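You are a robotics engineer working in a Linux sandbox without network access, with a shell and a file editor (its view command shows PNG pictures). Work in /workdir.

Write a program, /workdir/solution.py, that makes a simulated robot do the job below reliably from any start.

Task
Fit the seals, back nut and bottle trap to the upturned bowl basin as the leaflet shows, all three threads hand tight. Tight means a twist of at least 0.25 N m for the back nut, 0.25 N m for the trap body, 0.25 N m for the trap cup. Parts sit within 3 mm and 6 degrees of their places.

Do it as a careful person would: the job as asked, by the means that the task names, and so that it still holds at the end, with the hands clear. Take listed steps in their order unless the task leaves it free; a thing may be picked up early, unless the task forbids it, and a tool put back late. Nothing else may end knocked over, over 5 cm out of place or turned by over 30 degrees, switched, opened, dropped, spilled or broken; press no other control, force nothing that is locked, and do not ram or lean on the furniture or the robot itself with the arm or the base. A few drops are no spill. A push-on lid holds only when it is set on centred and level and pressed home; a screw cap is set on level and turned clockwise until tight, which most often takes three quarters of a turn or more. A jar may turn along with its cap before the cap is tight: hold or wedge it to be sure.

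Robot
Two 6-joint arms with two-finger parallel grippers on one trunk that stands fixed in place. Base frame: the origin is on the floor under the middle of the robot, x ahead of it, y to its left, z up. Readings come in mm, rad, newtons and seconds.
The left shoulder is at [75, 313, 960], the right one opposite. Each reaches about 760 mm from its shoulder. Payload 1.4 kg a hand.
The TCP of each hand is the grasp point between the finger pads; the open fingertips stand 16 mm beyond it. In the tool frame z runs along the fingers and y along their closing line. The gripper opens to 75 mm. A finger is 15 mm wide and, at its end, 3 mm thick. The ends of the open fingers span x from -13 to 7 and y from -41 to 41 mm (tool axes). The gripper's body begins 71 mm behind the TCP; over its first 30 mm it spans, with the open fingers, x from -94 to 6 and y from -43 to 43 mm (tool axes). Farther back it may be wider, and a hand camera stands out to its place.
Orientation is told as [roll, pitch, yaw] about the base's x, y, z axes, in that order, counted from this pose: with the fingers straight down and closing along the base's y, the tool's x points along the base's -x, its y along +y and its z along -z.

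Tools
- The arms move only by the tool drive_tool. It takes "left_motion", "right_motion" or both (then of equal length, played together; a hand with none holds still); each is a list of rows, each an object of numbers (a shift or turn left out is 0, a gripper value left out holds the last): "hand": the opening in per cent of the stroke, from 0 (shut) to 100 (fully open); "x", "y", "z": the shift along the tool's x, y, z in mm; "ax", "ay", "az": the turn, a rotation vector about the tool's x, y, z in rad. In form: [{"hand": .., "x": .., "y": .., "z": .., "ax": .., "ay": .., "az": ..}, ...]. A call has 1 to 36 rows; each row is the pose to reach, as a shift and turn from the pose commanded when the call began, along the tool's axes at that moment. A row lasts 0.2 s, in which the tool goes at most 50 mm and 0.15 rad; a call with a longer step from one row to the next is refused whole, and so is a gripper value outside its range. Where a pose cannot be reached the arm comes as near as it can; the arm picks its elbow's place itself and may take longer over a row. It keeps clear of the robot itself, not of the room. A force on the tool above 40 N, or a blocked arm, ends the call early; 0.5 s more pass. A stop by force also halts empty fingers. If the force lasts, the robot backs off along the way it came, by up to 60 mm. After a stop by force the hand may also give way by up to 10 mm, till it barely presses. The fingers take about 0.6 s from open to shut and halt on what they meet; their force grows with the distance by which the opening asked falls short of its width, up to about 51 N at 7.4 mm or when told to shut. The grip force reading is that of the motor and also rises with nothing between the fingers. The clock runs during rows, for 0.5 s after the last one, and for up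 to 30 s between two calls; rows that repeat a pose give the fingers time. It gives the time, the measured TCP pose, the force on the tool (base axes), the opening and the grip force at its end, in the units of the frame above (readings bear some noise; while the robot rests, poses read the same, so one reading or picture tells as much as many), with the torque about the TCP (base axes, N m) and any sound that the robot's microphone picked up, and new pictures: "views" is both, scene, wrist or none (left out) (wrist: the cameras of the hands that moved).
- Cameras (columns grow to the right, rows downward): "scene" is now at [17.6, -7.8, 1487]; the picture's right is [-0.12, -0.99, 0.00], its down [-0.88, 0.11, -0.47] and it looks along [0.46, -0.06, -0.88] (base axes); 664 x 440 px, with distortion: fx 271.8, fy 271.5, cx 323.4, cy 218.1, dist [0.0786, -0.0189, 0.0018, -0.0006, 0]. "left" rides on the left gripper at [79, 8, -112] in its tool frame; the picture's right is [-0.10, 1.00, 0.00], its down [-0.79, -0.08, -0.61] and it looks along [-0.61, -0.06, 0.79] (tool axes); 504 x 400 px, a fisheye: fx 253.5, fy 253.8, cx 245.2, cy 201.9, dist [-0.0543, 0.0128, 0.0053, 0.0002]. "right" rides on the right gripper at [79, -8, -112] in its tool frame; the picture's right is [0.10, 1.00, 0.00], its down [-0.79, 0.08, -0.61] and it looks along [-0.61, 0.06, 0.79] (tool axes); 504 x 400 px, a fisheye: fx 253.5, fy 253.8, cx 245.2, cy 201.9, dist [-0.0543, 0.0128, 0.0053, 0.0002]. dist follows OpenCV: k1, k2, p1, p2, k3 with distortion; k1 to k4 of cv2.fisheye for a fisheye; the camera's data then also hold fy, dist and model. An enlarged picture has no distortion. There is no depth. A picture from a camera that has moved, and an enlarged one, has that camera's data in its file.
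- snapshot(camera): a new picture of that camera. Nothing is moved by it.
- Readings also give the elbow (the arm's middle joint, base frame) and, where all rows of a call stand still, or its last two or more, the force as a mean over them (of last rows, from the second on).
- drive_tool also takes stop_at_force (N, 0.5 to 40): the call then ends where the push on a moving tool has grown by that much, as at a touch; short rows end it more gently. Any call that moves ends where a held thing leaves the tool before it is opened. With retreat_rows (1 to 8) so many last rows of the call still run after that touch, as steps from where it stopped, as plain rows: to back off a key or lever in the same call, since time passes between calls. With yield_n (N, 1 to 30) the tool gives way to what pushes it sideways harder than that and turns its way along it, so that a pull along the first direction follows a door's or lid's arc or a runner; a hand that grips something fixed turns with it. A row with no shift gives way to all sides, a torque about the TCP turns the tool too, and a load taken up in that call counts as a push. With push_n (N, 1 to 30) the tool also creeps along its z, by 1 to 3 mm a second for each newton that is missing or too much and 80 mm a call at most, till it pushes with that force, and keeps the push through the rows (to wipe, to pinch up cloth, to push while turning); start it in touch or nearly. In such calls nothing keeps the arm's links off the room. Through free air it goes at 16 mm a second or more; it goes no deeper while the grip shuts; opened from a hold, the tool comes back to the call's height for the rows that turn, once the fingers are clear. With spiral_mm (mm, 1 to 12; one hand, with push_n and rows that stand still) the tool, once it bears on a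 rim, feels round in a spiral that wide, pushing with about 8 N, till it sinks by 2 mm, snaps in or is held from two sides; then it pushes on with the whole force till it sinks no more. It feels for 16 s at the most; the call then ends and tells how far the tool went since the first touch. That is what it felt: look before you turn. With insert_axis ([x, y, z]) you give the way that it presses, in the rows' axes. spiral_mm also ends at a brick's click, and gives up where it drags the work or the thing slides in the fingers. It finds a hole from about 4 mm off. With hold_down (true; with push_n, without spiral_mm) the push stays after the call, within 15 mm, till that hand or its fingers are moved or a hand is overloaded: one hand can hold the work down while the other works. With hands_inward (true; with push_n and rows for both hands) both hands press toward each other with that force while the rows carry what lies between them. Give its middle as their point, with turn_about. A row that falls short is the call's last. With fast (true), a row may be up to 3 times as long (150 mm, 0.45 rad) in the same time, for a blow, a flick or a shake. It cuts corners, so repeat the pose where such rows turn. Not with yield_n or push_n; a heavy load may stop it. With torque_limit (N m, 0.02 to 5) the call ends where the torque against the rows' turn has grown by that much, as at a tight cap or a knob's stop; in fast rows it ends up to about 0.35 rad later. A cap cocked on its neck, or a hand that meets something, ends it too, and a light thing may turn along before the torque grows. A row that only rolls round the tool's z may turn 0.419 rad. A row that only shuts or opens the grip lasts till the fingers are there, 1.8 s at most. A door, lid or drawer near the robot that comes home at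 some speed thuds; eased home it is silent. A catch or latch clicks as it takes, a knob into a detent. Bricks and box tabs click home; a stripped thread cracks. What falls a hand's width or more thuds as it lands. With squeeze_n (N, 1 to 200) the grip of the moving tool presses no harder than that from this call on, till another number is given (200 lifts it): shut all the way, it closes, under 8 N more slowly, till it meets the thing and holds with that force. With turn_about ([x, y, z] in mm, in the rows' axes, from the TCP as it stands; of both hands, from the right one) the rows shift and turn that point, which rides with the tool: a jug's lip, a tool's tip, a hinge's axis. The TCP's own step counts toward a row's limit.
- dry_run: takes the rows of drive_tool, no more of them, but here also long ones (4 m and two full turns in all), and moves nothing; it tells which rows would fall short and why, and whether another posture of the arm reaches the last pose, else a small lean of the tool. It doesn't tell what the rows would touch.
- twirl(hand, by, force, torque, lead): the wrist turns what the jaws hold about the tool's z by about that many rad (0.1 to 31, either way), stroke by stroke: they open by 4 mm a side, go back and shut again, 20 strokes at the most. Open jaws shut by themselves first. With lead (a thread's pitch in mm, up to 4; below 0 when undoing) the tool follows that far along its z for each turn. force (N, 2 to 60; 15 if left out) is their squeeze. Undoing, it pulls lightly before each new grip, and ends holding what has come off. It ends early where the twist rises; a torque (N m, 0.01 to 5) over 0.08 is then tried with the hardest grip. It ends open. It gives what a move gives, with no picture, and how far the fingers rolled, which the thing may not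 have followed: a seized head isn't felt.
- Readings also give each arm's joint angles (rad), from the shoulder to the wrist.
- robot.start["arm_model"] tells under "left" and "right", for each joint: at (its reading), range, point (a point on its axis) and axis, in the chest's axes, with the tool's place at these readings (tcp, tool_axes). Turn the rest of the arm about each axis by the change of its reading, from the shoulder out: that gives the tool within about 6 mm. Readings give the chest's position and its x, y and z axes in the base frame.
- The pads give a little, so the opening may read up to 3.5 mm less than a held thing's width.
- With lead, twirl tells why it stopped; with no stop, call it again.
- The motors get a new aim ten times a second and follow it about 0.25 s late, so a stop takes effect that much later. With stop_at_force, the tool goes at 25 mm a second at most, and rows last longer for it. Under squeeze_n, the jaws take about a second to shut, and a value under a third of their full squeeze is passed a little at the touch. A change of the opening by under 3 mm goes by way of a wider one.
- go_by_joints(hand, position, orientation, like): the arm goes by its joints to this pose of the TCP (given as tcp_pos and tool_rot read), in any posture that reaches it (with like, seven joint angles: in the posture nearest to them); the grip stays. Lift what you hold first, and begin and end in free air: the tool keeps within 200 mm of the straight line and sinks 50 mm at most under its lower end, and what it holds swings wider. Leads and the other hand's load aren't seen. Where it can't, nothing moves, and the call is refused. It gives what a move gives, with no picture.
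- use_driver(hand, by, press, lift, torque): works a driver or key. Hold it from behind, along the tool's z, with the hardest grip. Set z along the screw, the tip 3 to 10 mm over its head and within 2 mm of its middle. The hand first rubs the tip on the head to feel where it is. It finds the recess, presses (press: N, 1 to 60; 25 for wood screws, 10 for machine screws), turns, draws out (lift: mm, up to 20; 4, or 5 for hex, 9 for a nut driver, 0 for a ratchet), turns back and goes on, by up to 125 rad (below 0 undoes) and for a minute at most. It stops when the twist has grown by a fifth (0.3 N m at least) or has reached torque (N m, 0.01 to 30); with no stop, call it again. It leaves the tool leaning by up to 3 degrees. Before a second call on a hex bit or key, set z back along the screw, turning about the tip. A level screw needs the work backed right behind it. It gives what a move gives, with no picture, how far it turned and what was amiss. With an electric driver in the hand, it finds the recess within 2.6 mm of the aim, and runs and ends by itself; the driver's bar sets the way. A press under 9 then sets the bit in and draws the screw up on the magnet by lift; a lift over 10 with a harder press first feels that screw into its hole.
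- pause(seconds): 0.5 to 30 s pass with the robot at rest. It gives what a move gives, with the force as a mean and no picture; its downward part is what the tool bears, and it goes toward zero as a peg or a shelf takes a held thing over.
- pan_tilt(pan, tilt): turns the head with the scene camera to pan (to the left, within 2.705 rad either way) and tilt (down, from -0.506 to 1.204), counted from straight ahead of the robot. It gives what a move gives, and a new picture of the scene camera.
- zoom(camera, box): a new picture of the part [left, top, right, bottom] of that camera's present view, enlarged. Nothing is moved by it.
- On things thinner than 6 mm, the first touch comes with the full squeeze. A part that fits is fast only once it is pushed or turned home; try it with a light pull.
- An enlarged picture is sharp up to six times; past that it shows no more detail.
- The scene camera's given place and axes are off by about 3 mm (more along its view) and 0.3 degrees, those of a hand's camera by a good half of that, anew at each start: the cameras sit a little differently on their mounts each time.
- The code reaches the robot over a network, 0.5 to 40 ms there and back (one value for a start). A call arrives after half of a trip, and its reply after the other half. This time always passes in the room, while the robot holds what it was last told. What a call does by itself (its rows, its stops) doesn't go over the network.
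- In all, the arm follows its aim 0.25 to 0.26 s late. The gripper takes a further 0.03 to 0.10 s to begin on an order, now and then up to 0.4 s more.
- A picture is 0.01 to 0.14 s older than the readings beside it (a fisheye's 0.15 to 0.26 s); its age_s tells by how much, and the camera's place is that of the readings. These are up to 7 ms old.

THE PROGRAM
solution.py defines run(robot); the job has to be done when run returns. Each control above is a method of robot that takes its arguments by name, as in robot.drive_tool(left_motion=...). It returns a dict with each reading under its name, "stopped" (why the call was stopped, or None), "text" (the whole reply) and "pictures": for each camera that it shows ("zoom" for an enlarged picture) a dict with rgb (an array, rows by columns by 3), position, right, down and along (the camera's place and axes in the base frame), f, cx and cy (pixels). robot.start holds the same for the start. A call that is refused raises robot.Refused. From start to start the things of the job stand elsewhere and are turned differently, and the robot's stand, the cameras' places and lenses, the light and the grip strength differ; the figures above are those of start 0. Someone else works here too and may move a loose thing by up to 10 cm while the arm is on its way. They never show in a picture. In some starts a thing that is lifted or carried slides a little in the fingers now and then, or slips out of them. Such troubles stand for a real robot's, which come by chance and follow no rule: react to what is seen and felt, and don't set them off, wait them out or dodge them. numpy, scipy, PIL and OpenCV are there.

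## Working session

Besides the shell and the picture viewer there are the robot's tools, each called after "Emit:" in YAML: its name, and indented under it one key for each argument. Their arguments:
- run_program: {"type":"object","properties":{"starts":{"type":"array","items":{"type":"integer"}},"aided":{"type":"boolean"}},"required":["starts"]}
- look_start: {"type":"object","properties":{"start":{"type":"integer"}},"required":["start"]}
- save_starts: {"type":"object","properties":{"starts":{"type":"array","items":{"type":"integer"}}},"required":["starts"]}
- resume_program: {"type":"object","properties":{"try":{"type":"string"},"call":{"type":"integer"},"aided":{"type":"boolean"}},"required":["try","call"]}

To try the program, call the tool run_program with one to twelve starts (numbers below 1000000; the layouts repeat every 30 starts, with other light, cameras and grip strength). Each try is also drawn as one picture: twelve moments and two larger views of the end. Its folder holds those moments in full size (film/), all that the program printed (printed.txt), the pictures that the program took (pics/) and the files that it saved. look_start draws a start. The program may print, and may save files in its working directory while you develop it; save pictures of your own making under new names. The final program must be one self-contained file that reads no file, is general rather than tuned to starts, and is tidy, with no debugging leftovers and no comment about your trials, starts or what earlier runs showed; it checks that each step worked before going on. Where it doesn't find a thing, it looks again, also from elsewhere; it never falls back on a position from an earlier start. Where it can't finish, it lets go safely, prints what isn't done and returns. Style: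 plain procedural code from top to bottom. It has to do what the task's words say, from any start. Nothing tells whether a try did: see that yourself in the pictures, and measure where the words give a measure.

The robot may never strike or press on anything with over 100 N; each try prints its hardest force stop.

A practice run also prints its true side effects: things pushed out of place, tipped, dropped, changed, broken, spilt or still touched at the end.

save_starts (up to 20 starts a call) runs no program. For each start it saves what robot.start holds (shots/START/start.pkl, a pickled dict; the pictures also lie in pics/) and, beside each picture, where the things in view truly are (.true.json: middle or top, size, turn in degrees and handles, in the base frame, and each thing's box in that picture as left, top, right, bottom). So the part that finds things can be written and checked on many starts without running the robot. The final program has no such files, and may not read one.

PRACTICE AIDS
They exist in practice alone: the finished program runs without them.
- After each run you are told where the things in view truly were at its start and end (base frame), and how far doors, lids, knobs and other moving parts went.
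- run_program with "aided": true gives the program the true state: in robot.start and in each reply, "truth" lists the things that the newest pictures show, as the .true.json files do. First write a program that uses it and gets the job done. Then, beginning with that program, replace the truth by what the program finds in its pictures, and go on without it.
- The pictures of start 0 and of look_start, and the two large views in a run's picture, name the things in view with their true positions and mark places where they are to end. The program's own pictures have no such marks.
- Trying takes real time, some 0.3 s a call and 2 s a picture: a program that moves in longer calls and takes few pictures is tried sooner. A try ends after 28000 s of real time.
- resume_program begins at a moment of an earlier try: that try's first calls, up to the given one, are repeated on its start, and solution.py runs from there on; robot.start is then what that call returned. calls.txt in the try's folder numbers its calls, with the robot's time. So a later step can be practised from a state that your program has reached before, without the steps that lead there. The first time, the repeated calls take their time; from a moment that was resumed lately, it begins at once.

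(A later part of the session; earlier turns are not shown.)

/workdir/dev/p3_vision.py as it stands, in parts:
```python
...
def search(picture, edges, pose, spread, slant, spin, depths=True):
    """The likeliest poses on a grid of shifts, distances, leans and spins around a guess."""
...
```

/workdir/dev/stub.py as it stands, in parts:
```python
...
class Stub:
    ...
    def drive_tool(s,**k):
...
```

```bash
cd /workdir/dev && sed -n 301,700p p8_job.py; cat rec.py
```

```text
    world["let go"] = None
    if quality < 0.5:
        raise RuntimeError("it isn't on the stack")
    tips = max(seen[2, 3] + GRIPS[name][1], stack[2, 3] + FITS[name][2])
    grasp(arm, name, seen, tool_for([*seen[:2, 3], tips], bearing, tilt))
    put_on(arm, world, tilt, bearing)
    return False


def fit(arms, world, name):
    """Bring a part to its seat on the stack, by way of the table if no one grip reaches both places."""
    fitting = ways_to_fit(world, name)
    if not fitting:
        raise RuntimeError("neither arm reaches the top of the basin")
    if world["let go"] == name:
        (hand, tilt), (_, onto) = max(fitting.items(), key=lambda way: way[1][0])
        arm = take_over(arms, world, hand)
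    elif name not in world["loose"]:
        raise RuntimeError("it is nowhere to be seen")
    else:
        limits = [max(ways.values())[0] - 0.08 for ways in (fitting, ways_to_take(world, name, POSTURES))]
        if plan_move(world, name, fitting)[0] < min(0.2, *limits):
            hand, tilt, bearing, spot, onto = plan_relay(world, name, fitting)
            say('# relay', name, hand, np.degrees([tilt, bearing, onto]), spot)
            arm = take_over(arms, world, hand)
            pick(arm, world, name, tilt, bearing)
            set_down(arm, world, spot, tilt, onto)
        easy, hand, tilt, bearing, onto = plan_move(world, name, fitting, busy_hand(arms))
        say('#', name, easy, hand, np.degrees([tilt, bearing, onto]))
        if easy < -0.15:
            raise RuntimeError("neither arm can bring it to the basin")
        arm = take_over(arms, world, hand)
        pick(arm, world, name, tilt, bearing)
        put_on(arm, world, tilt, onto)
    if not any(check_seat(arm, world, name, tilt, onto) for _ in range(3)):
        raise RuntimeError("it won't stay in its seat")


# ---------------------------------------------------------------- turning a thread

TIGHT_TWIST = 0.42


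def turn_held(arm, centre, angle, press, **options):
    """Screw a gripped part clockwise about its axis, which passes centre (tool axes); gives the twist (N m) at the end."""
    start = tool_now(arm)
    angles = np.linspace(0, angle, int(angle / (5 * DEG)) + 2)[1:]
    path = [raised(spun(start, apply(start, centre), -turned), -LEAD * turned) for turned in angles]
    if drive(arm, [joints_at(arm, pose) for pose in path], free=False, press=press, **options):
        return math.inf
    return arm["reply"][arm["hand"] + "_ft_torque"][2]


def stroke(arm, centre, last, slack, press):
    """Turn a gripped part to the bearing last: by slack in one go, then in small steps. Gives True once it is tight."""
    angle = min(slack, wrapped(heading(tool_now(arm)) - last))
    if angle > 8 * DEG:
        twist = turn_held(arm, centre, angle, press, torque_limit=0.6)
        say('   turn', np.degrees(angle), twist)
        arm["idle twists"].append(min(twist, 0.4))
    twists = []
    while wrapped(heading(tool_now(arm)) - last) > 5 * DEG and len(twists) < 30:
        twists.append(turn_held(arm, centre, 6 * DEG, press) - np.median(arm["idle twists"]))
        say('   step', np.degrees(heading(tool_now(arm))), twists[-1], np.median(arm["idle twists"]), truth(None))
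        if twists[-1] > TIGHT_TWIST or (len(twists) > 3 and min(twists[-4:]) > 0.75 * TIGHT_TWIST):
            return True
    return False


def tighten(arms, world, name):
    """Screw a part down stroke by stroke until the twist rises, and see that it has come down all the way."""
    hand, tilt, first, last = plan_strokes(world, name, busy_hand(arms))
    say('# strokes', name, hand, np.degrees([tilt, first, last]))
    arm, placing, home = take_over(arms, world, hand), world["fitted"][name], FITS[name][1] - THREAD_LENGTH
    hover_over_stack(arm, world, tilt, first, stack_top(world))
    stack, lowest, turned, press, tight = world["basin"], placing[2, 3], 0.0, 1.0, False
    for count in range(70):
        if count < 2 or count % 4 == 1 or tight:
            stack, seen, sureness = see_fitted(arm, world, name, placing, stack, 4 if count else 8)
            if sureness > 0.5:
                press = 2.5 if seen[2, 3] > lowest + 1.2 else 1.0
                placing = world["fitted"][name] = frame(UP * max(seen[2, 3], lowest - 0.4), seen[:3, :3])
            if tight:
                break
        point = apply(stack, UP * (placing[2, 3] + GRIPS[name][1]))
        if count:
            settle(arm, tool_for(point, begin, tilt), 1.5)
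            shut(arm, name, 60)
            before, centre = heading(tool_now(arm)), apply(inverse(tool_now(arm)), point) * [1, 0, 1]
            tight = stroke(arm, centre, last, (min(lowest, placing[2, 3]) - home) / LEAD - 70 * DEG, press)
            after = heading(tool_now(arm))
            turned += wrapped(before - after)
            lowest, height = (max(home, z - wrapped(before - after) * LEAD) for z in (lowest, placing[2, 3]))
            placing = world["fitted"][name] = frame(UP * height, turn(z=after + 30 * DEG - heading(stack)))
            say('   stroke', count, np.degrees([before, after, turned]), height, truth(name))
            let_go(arm)
        begin = first
        if SHAPES[name]["flats"]:
            begin += wrapped(heading(stack @ placing) + 50 * DEG - first, 60 * DEG) - 20 * DEG
        if turned > 1.7 * THREAD_LENGTH / LEAD:
            break
        if not count:
            above = tool_for(apply(stack, UP * (stack_top(world) + 15)), begin, tilt)
            drive(arm, line(arm, above, 8) + line(arm, tool_for(point, begin, tilt), 8, above))
        elif not tight:
            bearings = np.linspace(after, begin, int(abs(begin - after) / (6.5 * DEG)) + 2)[1:]
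            drive(arm, [joints_at(arm, tool_for(point, bearing, tilt)) for bearing in bearings])
    if not tight:
        raise RuntimeError("it turns without getting tight")
    if placing[2, 3] > home + 1.8:
        raise RuntimeError("it is stuck before it is down")
    placing[2, 3] = home


# ---------------------------------------------------------------- the job

PANS = [(-0.1, 0.25, -0.45), (0.1, -0.35, 0.45), (-0.25, 0.3, -0.6), (0.0, 0.5, -0.5), (-0.15, 0.2, -0.4)]


def withdraw(arms, world):
    """Stand down whatever a hand holds, open the fingers and take the arms away from the table."""
    for arm in arms.values():
        if arm["load"] and grips(arm, arm["load"]):
            tool = tool_now(arm)
            tilt = math.atan2(-(tool @ arm["hold"])[:3, 2] @ tool[:3, 0], -(tool @ arm["hold"])[:3, 2] @ tool[:3, 2])
            for spot in free_spots(world, arm["load"], tool[:3, 3] - [80, 0, 0]):
                easy, bearing = way_to_set_down(world, arm["load"], (arm["hand"], tilt), spot)
                if easy > 0.3:
                    set_down(arm, world, spot, tilt, bearing)
                    break
        if not arm["parked"]:
            let_go(arm)
            park(arm, world)


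def run(robot):
    arms = {hand: new_arm(robot, hand) for hand in ARM_FOOT}
    world = {"fitted": {}, "loose": {}, "ribs": 0.0, "board": np.zeros((0, 4)), "let go": None}
    steps = [(work, name) for name in ORDER for work in (fit, tighten) if work is fit or name in THREADED]
    failures, surveyed = 0, False
    note('start', None, arms=arms, world=world)
    for arm in arms.values():
        with contextlib.suppress(RuntimeError):
            anchor_aim(arm)
            drive(arm, line(arm, tool_for(*PARKED[arm["hand"]], 0.0), 45), grip=OPEN)
    while steps and failures < len(PANS):
        work, name = steps[0]
        try:
            if failures or not surveyed:
                withdraw(arms, world)
                survey(robot, world, PANS[failures])
                surveyed = True
            work(arms, world, name)
            steps, failures = steps[1:], 0
            say('## done', work.__name__, name, truth(name))
        except (RuntimeError, robot.Refused) as trouble:
            print(f"Trying to {work.__name__} the {name}: {trouble}.")
            say('## FAILED', work.__name__, name, trouble)
            failures += 1
    for _ in range(3):
        with contextlib.suppress(RuntimeError, robot.Refused):
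            withdraw(arms, world)
    if steps:
        print("Not done: " + ", ".join(f"{work.__name__} the {name}" for work, name in steps) + ".")
    else:
        print("All parts are seen in their seats, and all three threads were felt to be tight.")

import pickle, time, os
np.set_printoptions(suppress=True,linewidth=250,formatter={"float":lambda v:"%.2f"%v})
LOG=[]; TRUTH={}; NOTES=[]; SAID=[]; CLOCK=[0.0]
def light(r):
    return {k:v for k,v in r.items() if k!='pictures'}
class Rec:
    def __init__(s,robot):
        s.r=robot; s.start=robot.start; s.Refused=robot.Refused; LOG.append(('start',{},robot.start,None)); s.see(robot.start)
    def see(s,r):
        for t in r.get('truth',[]): TRUTH[t['name']]=dict(t,call=len(LOG))
        CLOCK[0]=r.get('t',CLOCK[0])
    def __getattr__(s,n):
        f=getattr(s.r,n)
        def g(**k):
            r=f(**k); s.see(r); LOG.append((n,k,light(r) if k.get('camera') in('left','right') else r,dict(tag=None))); return r
        return g
def truth(n):
    if n is None:
        t=TRUTH.get('bowl basin'); return t and (t['centre'][:2],t['yaw'])
    t=TRUTH.get(n); return t and f"T{t['centre'][:2]} z{t['foot_top_z'][0]-725:.0f} yaw{t['yaw']:.0f} tilt{t['tilt']}"+('' if t['call']>=len(LOG)-1 else ' old')
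def note(kind,arm=None,**k):
    if kind=='start': return
    if arm: k.update(tool=tool_now(arm),hand=arm['hand'],opening=arm['opening'],read=arm['read'],terms=arm['terms'],mount=arm['mount'])
    NOTES.append(dict(k,kind=kind,call=len(LOG)-1))
def say(*a):
    SAID.append(f"{CLOCK[0]:.0f}s c{len(LOG)-1} n{len(NOTES)-1} "+' '.join('%.2f'%x if isinstance(x,(float,np.floating)) else str(x) for x in a))
def dump():
    open('trace.txt','w').write('\n'.join(SAID)+f'\ncpu {time.process_time():.0f}\n')
    pickle.dump(LOG,open('log.pkl','wb')); pickle.dump(NOTES,open('notes.pkl','wb'))
job=run
def run(robot):
    try: job(Rec(robot))
    finally: dump()
cv2.setNumThreads(1)
import ctypes
    for _n in ('scipy_openblas_set_num_threads64_','scipy_openblas_set_num_threads','openblas_set_num_threads','openblas_set_num_threads64_'):
        try: getattr(ctypes.CDLL(_l),_n)(1)
        except Exception: pass
```

```bash
cd /workdir/runs && ls -d 019* && for s in 193 181 199; do echo == $s; sed -n '/# thick seal/,/## /p' 019_start$s/trace.txt | head -90 | cut -c1-170; done
```

```text
019_start181
019_start185
019_start188
019_start190
019_start193
019_start194
019_start199
019_start201
019_start204
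019_start206
019_start207
019_start209
== 193
8s c12 n1 # thick seal 0.58 left [47.50 20.00 -30.00]
8s c12 n1   travel left [632.54 4.61 912.02] 1 59.00
33s c14 n1   fingers [1.84 -0.73 -0.49] 0.96
33s c15 n2   stack [-0.31 -6.82 7.87] [-0.99 -1.33 0.00] 0.87
33s c15 n2   travel left [635.24 8.47 912.02] 1 52.51
38s c17 n3   stack [-0.91 -1.87 0.03] [-0.07 -0.20 -0.01] 0.84
38s c17 n3   travel left [631.99 1.51 912.02] 1 50.44
43s c19 n4   stack [1.28 -1.29 2.78] [-0.23 -0.51 0.01] 0.86
43s c19 n4   travel left [501.80 477.41 777.98] 3 25.20
50s c21 n5   part thick seal [-7.24 0.71 0.46] [0.19 0.02 0.00] 0.82 T[502.0, 477.0] z0 yaw-97 tilt0
52s c23 n6   part thick seal [-0.03 0.79 0.58] [0.02 -0.18 0.00] 0.93 T[502.0, 477.0] z0 yaw-97 tilt0
57s c25 n6   grip 55.60 36.20
59s c27 n7   held [1.44 -0.01 -0.12] [-0.04 0.14 0.04] 0.85 55.60
59s c27 n7   travel left [636.38 4.25 876.67] 8 35.66
67s c29 n8   stack [-0.31 2.28 -1.45] [-0.08 0.15 -0.01] 0.83
67s c29 n9   held [-0.10 -0.08 0.28] [0.02 0.07 -0.02] 0.78 55.60
80s c39 n10   stack [-0.72 -2.76 0.93] [-0.14 -0.20 -0.10] 0.79
80s c39 n11   held [-0.01 -0.02 -0.00] [0.03 -0.07 -0.04] 0.73 55.60
80s c39 n11   miss [-1.25 -2.64 0.05] [-0.41 0.19 -0.43] 4.49
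91s c48 n12   stack [0.61 -0.64 1.19] [-0.14 -0.14 -0.01] 0.78
91s c48 n13   held [-0.02 0.02 0.01] [0.02 -0.01 -0.03] 0.78 55.60
91s c48 n13   miss [0.04 -0.83 0.03] [0.17 -0.03 0.22] 2.82
94s c51 n14   stack [-0.15 0.01 -0.06] [0.07 0.01 -0.03] 0.80
94s c51 n15   held [0.04 -0.00 -0.05] [-0.03 0.02 0.03] 0.82 55.60
94s c51 n15   miss [-0.05 0.08 0.03] [0.36 0.04 0.57] 3.37
94s c51 n15   truth T[636.0, -1.0] z117 yaw-147 tilt0
99s c53 n15     sink 0.00 114.20 111.19
100s c54 n15     sink 1.00 111.19 109.86
102s c55 n15     sink 2.00 109.86 108.69
103s c56 n15     sink 3.00 108.69 106.69
105s c57 n15     sink 0.00 106.69 107.04
107s c58 n15     sink 1.00 107.04 107.30
108s c59 n15     sink 2.00 107.30 106.38
110s c60 n15     sink 3.00 106.38 106.48
110s c61 n16   stack [-1.69 0.62 -3.80] [0.13 0.35 0.01] 0.71
110s c61 n17   held [0.40 0.08 -0.53] [-0.48 7.84 0.44] 0.68 55.60
110s c61 n17   put [1.10 -0.80 110.35] 7.27 73.83 T[637.0, -1.0] z105 yaw-148 tilt7
116s c63 n17     sink 0.00 115.58 112.50
118s c64 n17     sink 1.00 112.50 112.74
119s c65 n17     sink 2.00 112.74 111.84
121s c66 n17     sink 3.00 111.84 109.77
123s c67 n17     sink 0.00 109.77 110.81
124s c68 n17     sink 1.00 110.81 111.34
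126s c69 n17     sink 2.00 111.34 111.40
128s c70 n17     sink 3.00 111.40 110.47
129s c71 n17     sink 4.00 110.47 110.43
131s c72 n17     sink 5.00 110.43 109.16
131s c73 n18   stack [0.63 -0.45 0.28] [0.09 -0.06 0.03] 0.80
131s c73 n19   held [-1.03 -0.01 -2.37] [0.06 -2.66 -0.03] 0.61 55.60
131s c73 n20   held [-0.10 -0.31 -4.08] [0.28 -2.48 -0.36] 0.53 55.60
131s c73 n20   put [-0.08 -0.27 111.07] 3.08 73.63 T[636.0, -1.0] z103 yaw-149 tilt9
138s c75 n20     sink 0.00 107.10 106.22
140s c76 n20     sink 1.00 106.22 105.87
141s c77 n20     sink 2.00 105.87 105.90
143s c78 n20     sink 3.00 105.90 104.37
145s c79 n20     sink 4.00 104.37 103.12
147s c80 n20     sink 5.00 103.12 103.66
147s c81 n21   stack [-0.43 0.84 -0.23] [-0.03 0.14 0.05] 0.80
147s c81 n22   held [-0.63 0.23 -0.97] [-0.07 1.02 0.07] 0.44 55.30
147s c81 n23   held [3.78 1.33 -2.79] [-0.43 9.73 0.33] 0.72 55.30
147s c81 n23   put [-4.48 4.04 102.57] 9.70 75.98 T[635.0, 0.0] z95 yaw-149 tilt10
153s c83 n24   stack [1.55 -0.70 4.44] [0.15 -0.38 -0.08] 0.63
153s c83 n25   held [-0.07 0.02 0.07] [0.01 -0.33 -0.01] 0.82 55.30
153s c83 n25   miss [3.96 -2.94 13.17] [-0.80 -1.71 -0.10] 2.50
165s c92 n26   stack [0.30 -0.49 -0.16] [-0.04 -0.08 -0.03] 0.70
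165s c92 n27   held [-0.62 -0.91 1.22] [0.01 -0.17 -0.02] 0.86 55.30
165s c92 n27   miss [2.47 -1.63 11.13] [-0.47 -1.60 0.06] 2.50
177s c101 n28   stack [-0.77 -1.03 -0.31] [-0.04 0.04 -0.11] 0.72
177s c101 n29   held [-0.04 0.55 0.00] [0.03 -0.20 -0.04] 0.73 55.30
177s c101 n29   miss [2.17 -2.11 9.56] [-0.09 -1.68 0.64] 2.50
189s c110 n30   stack [0.19 0.81 -0.26] [-0.00 0.04 -0.07] 0.73
189s c110 n31   held [-0.37 -1.31 0.67] [-0.01 -0.08 0.02] 0.90 55.30
189s c110 n31   miss [2.16 -0.50 8.10] [0.07 -1.70 0.80] 2.50
200s c119 n32   stack [0.38 -0.23 0.72] [-0.05 -0.06 -0.15] 0.74
200s c119 n33   held [-0.06 0.85 0.16] [0.00 -0.00 -0.00] 0.77 55.30
200s c119 n33   miss [1.32 -1.33 6.57] [-0.09 -1.89 0.72] 2.50
212s c128 n34   stack [-0.94 -0.10 -1.65] [0.01 0.07 0.07] 0.76
212s c128 n35   held [-0.38 -0.09 0.75] [0.02 0.14 -0.05] 0.98 55.30
212s c128 n35   miss [-2.63 1.09 -4.72] [-0.02 -2.27 0.82] 5.00
218s c132 n35   truth T[637.0, -2.0] z117 yaw-150 tilt2
222s c134 n35     sink 0.00 115.23 112.46
223s c135 n35     sink 1.00 112.46 113.02
225s c136 n35     sink 2.00 113.02 111.80
226s c137 n35     sink 3.00 111.80 112.18
226s c138 n36   stack [-0.27 -0.23 -1.11] [-0.04 0.11 0.15] 0.72
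226s c138 n37   held [0.40 0.11 -0.80] [-0.01 0.09 0.02] 0.84 55.30
226s c138 n37   put [1.41 0.00 113.35] 2.59 73.46 T[639.0, -2.0] z111 yaw-150 tilt3
229s c140 n38   stack [0.15 1.21 1.37] [0.14 -0.01 -0.18] 0.76
229s c140 n39   held [0.38 0.12 -0.74] [0.02 -0.06 -0.04] 0.69 55.30
229s c140 n39   miss [1.47 -2.11 2.71] [0.03 -0.29 -0.21] 2.50
== 181
9s c13 n1 # thick seal 0.53 left [47.50 0.00 -40.00]
9s c13 n1   travel left [530.04 -145.56 910.81] 1 59.00
41s c16 n1   fingers [1.56 -0.15 -0.62] 0.97
41s c17 n2   stack [-1.27 -8.85 10.90] [-1.97 -0.16 0.00] 0.84
41s c17 n2   travel left [532.46 -143.53 910.81] 1 47.96
46s c19 n3   stack [-1.55 -1.71 -0.80] [-0.14 0.01 -0.05] 0.82
46s c19 n3   travel left [528.47 -148.29 910.81] 1 54.87
50s c21 n4   stack [-1.68 0.55 0.54] [-0.01 0.27 0.00] 0.86
50s c21 n4   travel left [686.44 249.55 776.77] 3 27.38
56s c23 n5   part thick seal [-2.38 1.59 -3.14] [0.89 -0.11 0.00] 0.82 T[693.0, 251.0] z0 yaw141 tilt0
59s c25 n6   part thick seal [-0.21 0.88 -0.09] [-0.02 -0.12 -0.00] 0.90 T[693.0, 251.0] z0 yaw141 tilt0
66s c29 n6   grip 55.90 31.50
68s c31 n7   held [-0.35 0.05 -0.25] [-0.05 0.05 0.06] 0.86 55.90
68s c31 n7   travel left [531.47 -146.50 875.52] 8 31.19
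77s c34 n8   stack [0.85 0.03 0.62] [-0.37 0.19 0.03] 0.81
77s c34 n9   held [-0.06 -0.03 0.22] [-0.02 0.09 0.01] 0.83 55.90
91s c44 n10   stack [-0.73 -0.96 0.34] [-0.00 -0.17 -0.02] 0.79
91s c44 n11   held [-0.02 -0.01 0.03] [0.04 -0.02 -0.04] 0.75 55.90
91s c44 n11   miss [-0.30 -2.68 0.05] [-0.99 -0.29 -0.55] 3.12
101s c53 n12   stack [-0.55 -0.30 -0.01] [-0.01 0.05 0.01] 0.76
101s c53 n13   held [0.02 0.00 -0.04] [-0.01 0.02 0.01] 0.71 55.90
101s c53 n13   miss [-0.64 -0.91 0.06] [-0.56 -0.25 -0.20] 4.21
103s c55 n14   stack [1.11 0.51 0.13] [-0.04 -0.03 -0.05] 0.76
103s c55 n15   held [-0.04 -0.00 0.06] [-0.01 -0.02 0.01] 0.70 55.90
103s c55 n15   miss [0.81 0.78 0.05] [-0.19 -0.57 0.23] 4.18
105s c57 n16   stack [0.34 -0.06 0.17] [-0.01 -0.06 0.05] 0.76
105s c57 n17   held [0.06 0.02 -0.06] [0.02 0.01 -0.02] 0.73 55.90
105s c57 n17   miss [0.44 0.03 0.05] [-0.32 -0.51 0.03] 4.02
105s c57 n17   truth T[535.0, -151.0] z117 yaw101 tilt0
110s c59 n17     sink 0.00 112.82 108.64
111s c60 n17     sink 1.00 108.64 108.91
113s c61 n17     sink 2.00 108.91 109.14
114s c62 n17     sink 3.00 109.14 108.24
114s c63 n18   stack [-1.00 0.34 -2.48] [0.16 0.10 -0.03] 0.73
114s c63 n19   held [0.21 0.02 -1.70] [0.40 4.19 -0.53] 0.52 55.90
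114s c63 n20   held [3.07 1.79 -7.72] [-0.24 10.09 0.01] 0.44 55.90
114s c63 n20   put [0.77 -0.23 111.73] 4.75 73.79 T[537.0, -152.0] z106 yaw101 tilt7
121s c65 n20     sink 0.00 116.35 113.74
123s c66 n20     sink 1.00 113.74 112.56
124s c67 n20     sink 2.00 112.56 111.22
126s c68 n20     sink 3.00 111.22 110.39
127s c69 n20     sink 4.00 110.39 108.32
130s c70 n20     sink 0.00 108.32 109.31
131s c71 n20     sink 1.00 109.31 109.34
133s c72 n20     sink 2.00 109.34 110.17
134s c73 n20     sink 3.00 110.17 109.50
136s c74 n20     sink 4.00 109.50 108.96
138s c75 n20     sink 5.00 108.96 108.80
138s c76 n21   stack [-1.41 -0.97 -0.08] [0.05 0.10 0.01] 0.71
138s c76 n22   held [-1.49 -0.13 -2.04] [1.63 -4.81 -2.00] 0.43 54.70
138s c76 n23   held [-1.83 -0.28 -0.08] [1.94 -7.13 -2.38] 0.42 54.70
138s c76 n23   put [0.66 -0.08 111.32] 5.68 74.73 T[537.0, -152.0] z94 yaw104 tilt20
145s c78 n23     sink 0.00 116.87 113.66
147s c79 n23     sink 1.00 113.66 114.81
148s c80 n23     sink 2.00 114.81 112.98
151s c81 n23     sink 0.00 112.98 112.19
152s c82 n23     sink 1.00 112.19 114.24
154s c83 n23     sink 2.00 114.24 114.07
155s c84 n23     sink 3.00 114.07 112.05
157s c85 n23     sink 0.00 112.05 113.13
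159s c86 n23     sink 1.00 113.13 115.11
160s c87 n23     sink 2.00 115.11 113.83
162s c88 n23     sink 3.00 113.83 112.50
164s c89 n23     sink 4.00 112.50 112.03
166s c90 n23     sink 5.00 112.03 111.20
166s c91 n24   stack [-0.69 1.44 -1.21] [0.18 0.19 -0.11] 0.78
166s c91 n25   held [-0.29 -0.14 1.03] [0.16 -1.62 -0.28] 0.44 54.70
166s c91 n26   held [-3.56 -0.75 18.87] [2.14 11.04 -1.59] 0.40 54.70
166s c91 n26   put [10.46 -9.50 111.99] 2.94 77.28 T[546.0, -161.0] z93 yaw104 tilt24
170s c93 n27   stack [1.98 -1.60 3.75] [-0.32 -0.40 0.03] 0.71
170s c93 n28   held [0.01 -0.09 0.95] [-0.05 -1.56 -0.05] 0.48 54.70
170s c93 n29   held [-1.94 -0.79 4.15] [-0.27 -2.42 0.12] 0.49 54.70
170s c93 n29   miss [-1.77 1.87 5.91] [1.08 1.03 -0.01] 2.50
184s c102 n30   stack [-0.12 0.59 -0.44] [0.10 0.05 -0.01] 0.77
184s c102 n31   held [0.43 0.14 0.02] [0.10 -0.95 -0.15] 0.39 54.70
184s c102 n32   held [-0.54 0.12 1.47] [0.15 -1.11 -0.22] 0.37 54.70
184s c102 n32 ## FAILED fit thick seal it doesn't sit in the hand as it did
213s c119 n34 # thick seal 0.58 right [30.00 10.00 20.00]
213s c119 n34   travel right [535.56 -151.74 913.73] 1 59.00
246s c121 n34   fingers [-0.06 -2.10 -0.85] 0.97
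246s c122 n35   stack [4.83 -5.55 2.79] [-2.10 -1.28 0.00] 0.76
246s c122 n35   travel right [535.68 -150.29 913.73] 1 56.66
251s c124 n36   stack [-2.85 2.67 0.34] [-0.04 0.36 0.00] 0.82
251s c124 n36   travel right [536.58 -152.76 913.73] 1 58.84
258s c126 n37   stack [-0.05 1.93 0.80] [-0.16 -0.30 0.01] 0.85
258s c126 n37   travel right [367.36 -247.39 778.72] 3 27.82
265s c128 n38   part thick seal [-2.42 1.53 1.28] [-0.05 0.09 0.00] 0.85 T[369.0, -245.0] z0 yaw105 tilt0
268s c130 n39   part thick seal [-1.14 -0.36 -0.08] [0.10 -0.02 0.00] 0.83 T[369.0, -245.0] z0 yaw105 tilt0
282s c139 n39   grip 55.70 31.50
284s c141 n40   held [-0.64 0.08 0.14] [-0.04 -0.47 0.03] 0.74 55.70
== 199
8s c11 n1 # thick seal 0.41 left [50.00 -60.00 -40.00]
8s c11 n1   travel left [525.68 -146.21 905.23] 1 59.00
37s c14 n1   fingers [3.08 -0.73 -4.11] 0.96
37s c15 n2   stack [-3.26 -2.86 7.46] [-1.81 2.65 -0.01] 0.86
37s c15 n2   travel left [529.54 -143.51 905.23] 1 52.64
43s c17 n3   stack [0.04 -1.65 -0.35] [0.64 0.29 -0.06] 0.82
43s c17 n3   travel left [524.10 -148.95 905.23] 1 57.49
47s c19 n4   stack [-0.67 -0.86 1.56] [-0.35 0.02 0.01] 0.88
47s c19 n4   travel left [658.25 134.85 770.87] 4 27.48
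54s c21 n5   part thick seal [-0.92 -4.02 -5.70] [0.46 0.54 0.00] 0.85 T[665.0, 129.0] z0 yaw-163 tilt0
56s c23 n6   part thick seal [1.00 1.66 1.98] [-0.14 -0.22 0.00] 0.91 T[665.0, 129.0] z0 yaw-163 tilt0
62s c26 n6   grip 54.90 35.30
64s c28 n7   held [0.23 0.01 0.67] [-0.09 0.03 0.10] 0.90 54.90
64s c28 n7   travel left [526.93 -147.27 870.83] 8 31.47
70s c30 n8   stack [1.96 1.43 1.29] [-0.17 0.06 0.02] 0.81
70s c30 n9   held [-0.01 -0.04 0.13] [-0.02 0.02 0.02] 0.89 54.90
76s c34 n10   stack [-1.46 -2.04 0.00] [-0.03 -0.12 -0.01] 0.81
76s c34 n11   held [0.08 0.02 -0.17] [0.00 0.09 -0.00] 0.77 54.90
76s c34 n11   miss [-0.88 -2.68 -0.66] [-0.36 -0.49 -0.12] 5.00
85s c42 n12   stack [-0.06 -0.54 0.83] [-0.04 -0.05 -0.03] 0.81
85s c42 n13   held [0.05 0.01 -0.03] [-0.01 -0.05 0.02] 0.77 54.90
85s c42 n13   miss [-0.39 -0.44 0.04] [0.18 -0.58 0.46] 3.77
85s c42 n13   truth T[536.0, -151.0] z117 yaw-142 tilt1
90s c44 n13     sink 0.00 110.18 109.71
91s c45 n13     sink 1.00 109.71 111.08
93s c46 n13     sink 2.00 111.08 109.87
94s c47 n13     sink 3.00 109.87 110.08
94s c48 n14   stack [-0.30 0.58 -2.20] [0.11 0.06 -0.05] 0.80
94s c48 n15   held [0.01 -0.00 -0.04] [0.02 0.24 -0.03] 0.78 54.90
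94s c48 n15   put [0.76 0.03 112.29] 0.94 72.60 T[536.0, -151.0] z111 yaw-142 tilt1
99s c50 n15     sink 0.00 114.30 111.07
100s c51 n15     sink 1.00 111.07 111.01
102s c52 n15     sink 2.00 111.01 110.35
104s c53 n15     sink 3.00 110.35 110.16
106s c54 n15     sink 4.00 110.16 107.55
108s c55 n15     sink 0.00 107.55 98.60
110s c56 n15     sink 0.00 98.60 88.89
112s c57 n15     sink 0.00 88.89 79.44
114s c58 n15     sink 0.00 79.44 79.06
115s c59 n15     sink 1.00 79.06 77.86
117s c60 n15     sink 2.00 77.86 77.99
118s c61 n15     sink 3.00 77.99 77.92
120s c62 n15     sink 4.00 77.92 77.92
122s c63 n15     sink 5.00 77.92 76.49
122s c64 n16   stack [-2.05 1.26 -1.36] [0.31 0.33 0.02] 0.67
122s c64 n17   held [0.30 -0.18 -0.91] [0.76 7.13 -0.91] 0.76 55.00
122s c64 n17   put [-0.71 0.08 78.20] 7.01 72.61 T[535.0, -150.0] z73 yaw-141 tilt8
128s c66 n17     sink 0.00 80.56 77.78
129s c67 n17     sink 1.00 77.78 76.97
130s c68 n17     sink 2.00 76.97 76.45
132s c69 n17     sink 3.00 76.45 77.18
134s c70 n17     sink 4.00 77.18 76.77
136s c71 n17     sink 5.00 76.77 75.96
136s c72 n18   stack [0.42 -3.07 0.86] [0.02 0.25 -0.02] 0.49
136s c72 n19   held [0.21 0.01 -0.18] [-0.00 0.03 0.00] 0.84 55.00
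136s c72 n19   put [-1.33 1.54 74.99] 0.48 72.82 T[536.0, -151.0] z74 yaw-142 tilt1
139s c74 n19   travel left [526.70 -147.07 867.97] 4 26.73
143s c76 n20   stack [-1.30 -0.25 -0.70] [0.10 0.16 0.01] 0.81
143s c76 n21   fitted thick seal [0.15 -0.52 74.04] -0.56 0.92 T[535.0, -151.0] z74 yaw-141 tilt0
143s c76 n21 ## done fit thick seal T[535.0, -151.0] z74 yaw-141 tilt0
```

```bash
cd /workdir/runs && sed -n 48,64p 019_start193/calls.txt | cut -c1-200; sed -n '/# cup seal/,$p' 019_start206/trace.txt | head -70 | cut -c1-170
```

```text
48 90.7 s zoom
49 92.4 s drive_tool
50 93.8 s drive_tool
51 93.8 s zoom
52 96.4 s drive_tool
53 98.6 s drive_tool
54 100.1 s drive_tool
55 101.7 s drive_tool
56 103.3 s drive_tool
57 105.2 s drive_tool
58 106.8 s drive_tool
59 108.4 s drive_tool
60 109.9 s drive_tool
61 110.0 s zoom
62 114.1 s drive_tool
63 116.2 s drive_tool
64 117.8 s drive_tool
953s c453 n124 # cup seal 0.97 right [30.00 55.99 20.00]
953s c453 n124   travel right [443.71 123.23 783.66] 9 28.42
966s c455 n125   part cup seal [0.05 -1.24 1.33] [0.27 -0.06 0.00] 0.86 T[446.0, 129.0] z15 yaw-69 tilt0
968s c457 n126   part cup seal [-2.45 0.89 -0.37] [-0.11 0.13 0.00] 0.90 T[446.0, 129.0] z15 yaw-69 tilt0
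976s c461 n126   grip 53.70 32.50
978s c463 n127   held [-2.28 -0.13 -1.50] [2.74 -0.57 -1.64] 0.94 53.70
978s c463 n127   travel right [530.93 -104.71 950.52] 11 41.28
985s c465 n128   stack [0.28 0.88 -0.47] [-0.03 -0.01 -0.30] 0.74
985s c465 n129   held [-0.02 0.03 0.09] [-0.00 0.00 0.00] 0.93 53.70
993s c469 n130   stack [-0.13 -0.63 -0.30] [0.03 0.08 -0.35] 0.71
993s c469 n131   held [-0.04 -0.01 -0.01] [-0.02 -0.08 0.00] 0.90 53.70
993s c469 n131   miss [0.82 -0.45 -0.95] [-0.39 -0.45 -0.15] 5.00
995s c471 n132   stack [-0.50 0.07 -0.02] [0.00 0.07 -0.07] 0.73
995s c471 n133   held [0.02 -0.03 -0.00] [0.01 0.01 -0.01] 0.90 53.70
995s c471 n133   miss [-0.36 -0.03 -1.18] [-0.28 -0.18 -0.05] 5.00
995s c471 n133   truth T[537.0, -100.0] z177 yaw-104 tilt0
1000s c473 n133     sink 0.00 171.43 170.99
1002s c474 n133     sink 1.00 170.99 170.14
1003s c475 n133     sink 2.00 170.14 170.20
1005s c476 n133     sink 3.00 170.20 169.06
1005s c477 n134   stack [-1.21 -0.40 -1.65] [-0.15 0.24 -0.09] 0.73
1005s c477 n135   held [-0.01 0.04 0.02] [0.04 0.18 -0.01] 0.82 53.70
1005s c477 n135   put [-0.45 -0.21 170.70] 0.47 161.95 T[536.0, -100.0] z169 yaw-104 tilt1
1009s c479 n136   stack [1.58 1.34 2.60] [0.16 -0.39 0.69] 0.73
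1009s c479 n137   held [-0.04 -0.02 0.11] [-0.04 0.06 0.03] 0.91 53.70
1009s c479 n137   miss [-7.75 -0.83 -25.98] [-0.93 2.59 0.19] 5.00
1021s c488 n138   stack [0.55 -0.06 0.09] [0.00 -0.06 0.20] 0.74
1021s c488 n139   held [0.07 0.02 -0.09] [-0.00 0.04 0.00] 0.94 53.70
1021s c488 n139   miss [-2.65 -0.00 -16.32] [-0.46 1.45 0.10] 5.00
1033s c497 n140   stack [-0.10 -0.84 -0.28] [-0.06 0.04 -0.17] 0.77
1033s c497 n141   held [-0.01 -0.01 0.02] [0.00 0.01 -0.00] 0.92 53.70
1033s c497 n141   miss [-4.54 -2.24 -12.39] [-0.80 1.64 -0.03] 5.00
1044s c506 n142   stack [-0.18 0.39 -0.60] [0.01 0.05 -0.11] 0.77
1044s c506 n143   held [-0.02 0.01 0.01] [0.01 -0.01 -0.01] 0.90 53.70
1044s c506 n143   miss [-4.30 0.05 -11.05] [-0.14 1.73 0.29] 5.00
1056s c515 n144   stack [-0.14 -0.48 0.31] [-0.02 0.02 -0.36] 0.75
1056s c515 n145   held [0.00 -0.02 -0.06] [-0.01 -0.09 0.00] 0.91 53.70
1056s c515 n145   miss [-1.67 -0.82 -6.77] [-0.42 1.35 0.05] 5.00
1068s c524 n146   stack [0.49 -0.42 0.48] [-0.04 -0.08 -0.19] 0.73
1068s c524 n147   held [0.01 0.01 -0.04] [-0.00 -0.02 -0.00] 0.89 53.70
1068s c524 n147   miss [-1.74 -0.18 -6.77] [-0.25 1.48 0.22] 5.00
1080s c532 n147   truth T[539.0, -98.0] z184 yaw-104 tilt2
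1084s c534 n147     sink 0.00 188.10 184.94
1085s c535 n147     sink 1.00 184.94 192.91
1087s c536 n147     sink 2.00 192.91 199.40
1088s c537 n147     sink 3.00 199.40 200.23
1088s c538 n148   stack [-1.36 0.30 -0.26] [-0.04 0.17 0.01] 0.67
1088s c538 n149   held [0.05 -0.02 0.01] [-0.00 0.13 0.01] 0.92 53.70
1088s c538 n149   put [4.97 2.91 200.46] 2.29 161.99 T[540.0, -97.0] z198 yaw-104 tilt2
1093s c540 n150   stack [-0.37 0.69 -0.68] [0.12 0.02 -0.11] 0.70
1093s c540 n151   held [-0.07 0.01 0.10] [0.01 -0.02 -0.01] 0.93 53.70
1093s c540 n151   miss [-7.48 -3.98 -22.93] [-0.95 2.54 -0.12] 5.00
1105s c549 n152   stack [1.05 -1.37 0.48] [-0.11 -0.08 0.28] 0.69
1105s c549 n153   held [-0.05 0.03 0.05] [-0.00 0.05 0.01] 0.93 53.70
1105s c549 n153   miss [-7.15 -3.71 -22.84] [-0.84 2.45 0.07] 5.00
1116s c558 n154   stack [-0.36 0.63 -0.57] [0.12 0.06 -0.22] 0.71
1116s c558 n155   held [0.07 -0.02 -0.10] [-0.00 0.10 0.01] 0.92 53.70
1116s c558 n155   miss [-6.83 -2.39 -22.62] [-0.42 2.34 0.21] 5.00
1128s c567 n156   stack [0.36 0.05 -0.25] [-0.13 -0.03 0.45] 0.69
1128s c567 n157   held [0.02 0.00 -0.00] [0.01 0.03 -0.01] 0.92 53.70
1128s c567 n157   miss [-2.25 -0.39 -12.81] [0.09 1.05 0.21] 5.00
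1140s c576 n158   stack [0.07 -0.03 0.94] [0.03 -0.04 -0.19] 0.70
1140s c576 n159   held [-0.03 -0.01 -0.05] [0.01 -0.13 -0.01] 0.91 53.70
1140s c576 n159   miss [-1.90 -0.73 -7.69] [-0.05 1.21 0.15] 5.00
1152s c585 n160   stack [-0.11 0.12 -0.24] [0.02 -0.02 -0.21] 0.68
1152s c585 n161   held [0.01 -0.01 0.03] [-0.01 0.03 0.01] 0.91 53.70
1152s c585 n161   miss [-0.56 -0.14 -3.66] [0.01 0.98 0.14] 5.00
1163s c593 n161   truth T[538.0, -99.0] z180 yaw-104 tilt1
1167s c595 n161     sink 0.00 181.85 182.50
1169s c596 n161     sink 1.00 182.50 193.28
```

```bash
cd /workdir/runs && python3 - <<'E'
import glob,re
# per part: hand, tilt, number of stalls, number of put looks
rows={}
for f in sorted(glob.glob('01[6-9]_*/trace.txt')):
    cur=None
    for l in open(f):
        m=re.match(r'\S+ \S+ \S+ # (thick seal|slip washer|back nut|stepped washer|trap body|dip tube|cup seal|trap cup) (\S+) (left|right) \[(.*)\]',l)
        if m:
            cur=dict(run=f[:12],name=m[1],hand=m[3],t=m[4].split(),sinks=[],puts=[]); rows.setdefault(m[1],[]).append(cur)
        elif '##' in l: cur=None
        elif cur and ' sink ' in l:
            w=l.split(); cur['sinks'].append((float(w[4]),float(w[5]),float(w[6])))
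        elif cur and ' put ' in l: cur['puts'].append(re.search(r'z\d+.*',l)[0] if re.search(r'z\d+.*',l) else '')
for n in ('thick seal','slip washer','cup seal','back nut','dip tube'):
    print(n)
    for c in rows[n]:
        print('  ',c['run'],c['hand'][0],c['t'][0],c['t'][2],len(c['puts']),' '.join(f"{a:.0f}:{h:.0f}" for a,b,h in c['sinks'][:12]))
E
```

```text
thick seal
   018_start0/t l 35.00 -40.00 1 0:103 0:92 0:83 0:75 0:75
   018_start122 r 30.00 10.00 1 0:97 0:83 0:74
   018_start133 l 47.50 -30.00 1 0:98 0:88 0:76 0:77 1:74
   018_start143 l 40.00 -40.00 1 0:99 0:88 0:76 0:76 1:74
   019_start181 l 47.50 -40.00 3 0:109 1:109 2:109 3:108 0:114 1:113 2:111 3:110 4:108 0:109 1:109 2:110
   019_start181 r 30.00 20.00 1 0:102 0:92 0:83 0:76 0:76 1:75
   019_start185 l 40.00 -40.00 0 
   019_start185 l 40.00 -40.00 1 0:94 0:89 1:82 0:81 1:75 0:74
   019_start188 l 45.00 -40.00 0 
   019_start188 l 62.50 -40.00 0 
   019_start188 l 62.50 -40.00 0 
   019_start188 l 62.50 -40.00 0 
   019_start188 l 62.50 -40.00 0 
   019_start190 l 47.50 -40.00 0 
   019_start190 l 47.50 -40.00 0 
   019_start190 l 47.50 -40.00 0 
   019_start190 l 47.50 -40.00 0 
   019_start190 l 47.50 -40.00 0 
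   019_start193 l 47.50 -30.00 6 0:111 1:110 2:109 3:107 0:107 1:107 2:106 3:106 0:112 1:113 2:112 3:110
   019_start194 r 30.00 20.00 3 0:113 1:114 2:113 3:113 0:108 1:103 0:94 0:88 0:80 0:79 1:77 0:78
   019_start199 l 50.00 -40.00 3 0:110 1:111 2:110 3:110 0:111 1:111 2:110 3:110 4:108 0:99 0:89 0:79
   019_start201 l 40.00 -40.00 1 0:105 0:93 0:85 0:76
   019_start204 l 40.00 -40.00 1 0:110 0:100 0:90 0:81 0:80 1:75
   019_start206 l 40.00 -40.00 1 0:100 0:88 0:79 0:73
   019_start207 l 35.00 -40.00 2 0:109 1:109 2:108 3:108 0:96 0:85 0:75
   019_start209 l 30.00 -30.00 1 0:110 1:111 2:109 3:97 0:88 0:78 0:77 1:76 2:75
slip washer
   018_start0/t l 35.00 -40.00 1 0:108 0:99 0:89
   018_start122 r 40.00 10.00 1 0:96 0:87
   018_start133 l 47.50 -30.00 1 0:103 0:93 0:88
   018_start143 l 42.50 -40.00 1 0:112 1:111 2:111 3:96 0:91 0:88
   019_start181 l 50.00 -40.00 1 0:105 0:96 0:88 0:89 1:84
   019_start185 l 40.00 -40.00 1 0:111 1:110 2:111 3:99 0:93 0:91 1:86
   019_start194 l 55.00 -40.00 1 0:100 0:93 0:91 1:85
   019_start199 l 50.00 -40.00 3 0:112 1:112 2:111 3:111 0:112 1:111 2:111 3:110 0:101 0:90 0:90 1:87
   019_start201 l 42.50 -40.00 1 0:112 1:112 2:111 3:99 0:92 0:92 1:91 2:87
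   019_start204 l 42.50 -40.00 2 0:114 1:113 2:113 3:113 0:111 1:112 2:100 0:91 0:90 1:88
   019_start206 l 42.50 -40.00 3 0:112 1:113 2:113 3:112 0:108 1:101 0:93 0:90 0:91 1:86 0:88
   019_start207 l 35.00 -40.00 2 0:111 1:112 2:112 3:110 0:98 0:92 0:91 1:90
   019_start209 r 55.00 40.00 0 
   019_start209 r 55.00 40.00 0 
cup seal
   018_start0/t r 35.00 30.00 1 0:160
   018_start122 r 30.00 10.00 1 0:161
   018_start133 l 52.50 -30.00 3 0:171 1:171 2:171 3:169 0:170 1:170 2:170 3:169 0:161
   018_start143 r 30.00 20.00 4 0:168 1:168 2:167 3:158 0:164 0:164 1:164 2:163 3:163 0:158 0:160 1:158
   019_start181 r 30.00 20.00 1 0:160
   019_start185 r 35.00 20.00 1 0:163 0:161
   019_start194 r 35.00 20.00 1 0:168 1:159
   019_start199 r 30.00 20.00 2 0:168 1:167 2:163
   019_start201 r 37.50 20.00 1 0:169 1:169 2:162
   019_start204 r 30.00 20.00 2 0:168 1:168 2:168 3:159 0:163 0:163 1:163 2:164 3:163
   019_start206 r 30.00 20.00 6 0:171 1:170 2:170 3:169 0:185 1:193 2:199 3:200 0:182 1:193 2:200 3:202
   019_start206 r 30.00 20.00 0 
   019_start206 r 30.00 20.00 0 
   019_start206 r 30.00 20.00 0 
   019_start206 r 30.00 20.00 0 
   019_start207 r 32.50 30.00 1 0:161
back nut
   018_start0/t l 35.00 -40.00 1 0:96 0:93
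   018_start122 r 37.50 10.00 0 
   018_start122 r 40.00 10.00 1 0:100 0:94 0:93
   018_start133 l 50.00 -30.00 2 0:113 1:113 2:112 3:111 0:100 0:94 0:94 1:94 2:93
   018_start143 l 42.50 -40.00 1 0:96 0:93
   019_start181 r 30.00 20.00 1 0:102 0:95 0:92
   019_start185 l 45.00 -40.00 1 0:96 0:95 1:94 2:95 3:93
   019_start194 r 30.00 20.00 1 0:103 0:94 0:94 1:94 2:93
   019_start199 r 30.00 20.00 1 0:100 0:94 0:93
   019_start201 r 30.00 20.00 1 0:100 0:93
   019_start204 l 42.50 -40.00 1 0:101 0:93
   019_start206 r 30.00 20.00 0 
   019_start206 r 30.00 20.00 1 0:100 0:94 0:94 1:93
   019_start207 l 35.00 -40.00 1 0:96 0:94 0:94 1:94 2:95 3:94
dip tube
   018_start0/t r 35.00 30.00 3 0:161 0:150 0:136 0:135 0:159 0:145 0:135 0:158 0:146 0:135
   018_start122 r 30.00 10.00 1 0:156 0:141 0:134
   018_start133 r 57.50 30.00 1 0:156 0:147 0:135
   018_start143 r 30.00 20.00 1 0:159 0:146 0:134
   019_start181 r 40.00 20.00 1 0:157 0:146 0:135
   019_start185 r 30.00 20.00 1 0:160 0:148 0:139 0:135
   019_start194 r 40.00 20.00 1 0:164 0:150 0:137 0:135
   019_start199 r 35.00 20.00 0 
   019_start199 r 35.00 20.00 1 0:158 0:145 0:136
   019_start201 r 30.00 20.00 1 0:159 0:145 0:135
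   019_start204 r 40.00 20.00 2 0:156 0:143 0:135 0:155 0:143 0:134
   019_start206 r 30.00 20.00 1 0:160 0:149 0:138 0:136 0:136 1:136
   019_start207 r 32.50 30.00 1 0:159 0:146 0:136 0:136
```

```bash
cd /workdir && cat > dev/e10.py <<'E'
def run(robot):
    hand = min(("left", "right"), key=lambda h: robot.start[h + "_gripper_width"])
    def show(tag, r):
        print(tag, [(t["name"], t["centre"], t["foot_top_z"][0] - 725, t["tilt"]) for t in r.get("truth", []) if "seal" in t["name"] or "slip" in t["name"]])
    show("before", robot.snapshot(camera=hand))
    robot.drive_tool(**{hand + "_motion": [{"hand": 100}] * 4})
    robot.pause(seconds=1)
    show("after", robot.snapshot(camera=hand))
E
cp dev/e10.py solution.py; cd runs; for s in 199 204 206 207 194; do echo $s; grep -n -B1 -A0 ' put ' 019_start$s/trace.txt | cut -c1-150 | grep -v held | grep -v '^--' | head -8; done
```

```text
199
31:94s c48 n15   put [0.76 0.03 112.29] 0.94 72.60 T[536.0, -151.0] z111 yaw-142 tilt1
48:122s c64 n17   put [-0.71 0.08 78.20] 7.01 72.61 T[535.0, -150.0] z73 yaw-141 tilt8
57:136s c72 n19   put [-1.33 1.54 74.99] 0.48 72.82 T[536.0, -151.0] z74 yaw-142 tilt1
84:193s c103 n32   put [1.01 -0.68 112.37] 0.80 88.65 T[536.0, -151.0] z112 yaw-86 tilt1
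104:228s c131 n42   put [0.81 -0.83 112.09] 1.41 88.66 T[536.0, -151.0] z111 yaw-85 tilt1
111:238s c137 n44   put [0.29 0.25 86.46] 0.45 88.68 T[535.0, -150.0] z86 yaw-85 tilt1
145:328s c179 n60   put [-0.20 -0.18 94.29] 0.41 92.50 T[535.0, -150.0] z94 yaw110 tilt0
232:585s c293 n87   put [1.03 0.48 108.08] 0.29 107.14 T[535.0, -150.0] z108 yaw-126 tilt0
204
33:101s c51 n15   put [-0.72 0.92 74.86] 1.24 74.90 T[535.0, -100.0] z74 yaw-15 tilt1
60:170s c90 n28   put [5.07 -4.58 114.23] 0.26 88.82 T[540.0, -105.0] z114 yaw-85 tilt0
76:192s c106 n34   put [-0.59 0.86 88.92] 1.59 88.81 T[535.0, -100.0] z88 yaw-86 tilt2
104:247s c133 n49   put [-0.30 0.29 94.12] 0.89 92.50 T[535.0, -100.0] z94 yaw-71 tilt0
193:531s c253 n75   put [0.60 1.21 111.61] 0.84 108.93 T[534.0, -100.0] z112 yaw-121 tilt1
197:535s c256 n77   put [3.38 1.56 108.47] 0.40 108.95 T[536.0, -100.0] z109 yaw-121 tilt0
211:562s c276 n85   put [1.95 1.07 108.61] 0.21 108.90 T[534.0, -101.0] z109 yaw-121 tilt0
245:626s c312 n102   put [0.45 0.79 113.85] 0.45 111.70 T[540.0, -103.0] z113 yaw-119 tilt0
206
31:97s c45 n15   put [0.25 0.27 74.74] 1.21 72.50 T[536.0, -100.0] z74 yaw-168 tilt1
61:183s c96 n30   put [2.27 -1.05 114.06] 0.51 89.07 T[538.0, -101.0] z114 yaw-85 tilt0
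80:209s c114 n38   put [-0.65 0.47 89.41] 6.52 89.07 T[535.0, -100.0] z83 yaw-85 tilt7
84:214s c117 n40   put [0.43 -0.15 87.28] 0.31 89.19 T[536.0, -101.0] z87 yaw-85 tilt0
125:341s c173 n59   put [-0.27 -0.28 94.42] 0.41 92.50 T[535.0, -100.0] z94 yaw-70 tilt0
208:614s c293 n84   put [0.86 0.47 107.18] 0.55 106.81 T[535.0, -100.0] z107 yaw-116 tilt1
235:671s c324 n97   put [-0.16 0.11 113.54] 0.11 111.70 T[529.0, -100.0] z113 yaw90 tilt0
331:946s c449 n122   put [1.95 0.65 136.17] 0.67 134.80 T[536.0, -100.0] z136 yaw29 tilt1
207
31:99s c46 n15   put [0.65 -0.31 109.92] 5.75 74.32 T[536.0, -51.0] z106 yaw-58 tilt6
37:108s c51 n17   put [0.17 0.67 74.45] 0.54 74.37 T[536.0, -50.0] z74 yaw-58 tilt1
71:189s c99 n32   put [0.24 0.09 90.46] 5.37 89.45 T[535.0, -50.0] z87 yaw175 tilt5
74:192s c101 n34   put [0.47 0.11 88.07] 0.62 89.93 T[536.0, -50.0] z88 yaw174 tilt0
103:255s c136 n47   put [-0.42 0.39 93.97] 1.60 92.50 T[535.0, -50.0] z94 yaw-71 tilt0
195:541s c250 n75   put [1.63 -0.70 110.28] 0.56 110.28 T[536.0, -50.0] z110 yaw-77 tilt1
237:630s c301 n96   put [0.44 0.88 114.12] 0.74 111.70 T[529.0, -51.0] z113 yaw93 tilt0
331:904s c430 n121   put [2.15 1.09 135.85] 0.99 134.80 T[536.0, -50.0] z136 yaw-4 tilt1
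194
55:182s c74 n25   put [4.34 1.24 113.79] 0.78 75.06 T[590.0, -149.0] z112 yaw152 tilt2
82:230s c105 n36   put [-0.51 0.14 77.89] 7.75 75.10 T[585.0, -150.0] z72 yaw151 tilt8
88:238s c110 n38   put [-0.18 0.24 74.28] 0.35 75.08 T[585.0, -150.0] z74 yaw151 tilt1
125:336s c173 n57   put [0.61 0.00 87.70] 0.76 87.60 T[585.0, -150.0] z87 yaw-96 tilt1
165:448s c230 n73   put [-0.30 -0.20 93.89] 1.67 92.50 T[585.0, -150.0] z94 yaw-10 tilt0
276:766s c379 n100   put [0.97 0.68 108.31] 0.65 107.79 T[584.0, -150.0] z108 yaw-119 tilt0
303:821s c411 n115   put [-0.10 0.01 113.64] 0.15 111.70 T[582.0, -156.0] z113 yaw146 tilt0
396:1083s c527 n140   put [2.44 1.25 135.74] 1.01 134.80 T[586.0, -150.0] z136 yaw146 tilt1
```

Emit:
resume_program:
  try: "019_start193"
  call: 53
  aided: true

```text
start 193: the program ran to its end; ended at 103 s after 4 calls; force stops 0; side effects: none; picture: runs/021_start193/film.png
truly, at the start (base frame, mm): thick seal middle [502.0, 477.0, 729.0], turned -97.0 degrees; slip washer middle [617.0, 346.0, 742.0], turned -123.0 degrees; stepped washer middle [576.0, 283.0, 745.0], turned -123.0 degrees; dip tube middle [483.0, -125.0, 756.0], turned -80.0 degrees; cup seal middle [535.0, 220.0, 742.0], turned -123.0 degrees; back nut middle [749.0, 221.0, 731.0], turned -75.0 degrees; trap body middle [548.0, -247.0, 758.0], turned 109.0 degrees; trap cup middle [699.0, -193.0, 751.0], turned 17.0 degrees; washer board middle [576.0, 283.0, 732.0], turned -123.0 degrees
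truly, at the end (base frame, mm): thick seal middle [635.0, 0.0, 804.0], turned -148.0 degrees; dip tube middle [483.0, -125.0, 756.0], turned -80.0 degrees; cup seal middle [535.0, 220.0, 742.0], turned -123.0 degrees; back nut middle [749.0, 221.0, 731.0], turned -75.0 degrees; trap body middle [548.0, -247.0, 758.0], turned 109.0 degrees; trap cup middle [699.0, -193.0, 751.0], turned 17.0 degrees; bowl basin middle [635.0, 0.0, 782.0], turned -90.0 degrees; leaflet middle [899.0, -134.0, 858.0], turned -88.0 degrees; washer board middle [576.0, 283.0, 732.0], turned -123.0 degrees
before [('thick seal', [636.0, 0.0, 841.0], 111.0, 0), ('slip washer', [617.0, 346.0, 742.0], 15.0, 0), ('cup seal', [535.0, 220.0, 742.0], 15.0, 0)]
after [('thick seal', [635.0, 0.0, 804.0], 74.0, 0), ('slip washer', [617.0, 346.0, 742.0], 15.0, 0), ('cup seal', [535.0, 220.0, 742.0], 15.0, 0)]
```

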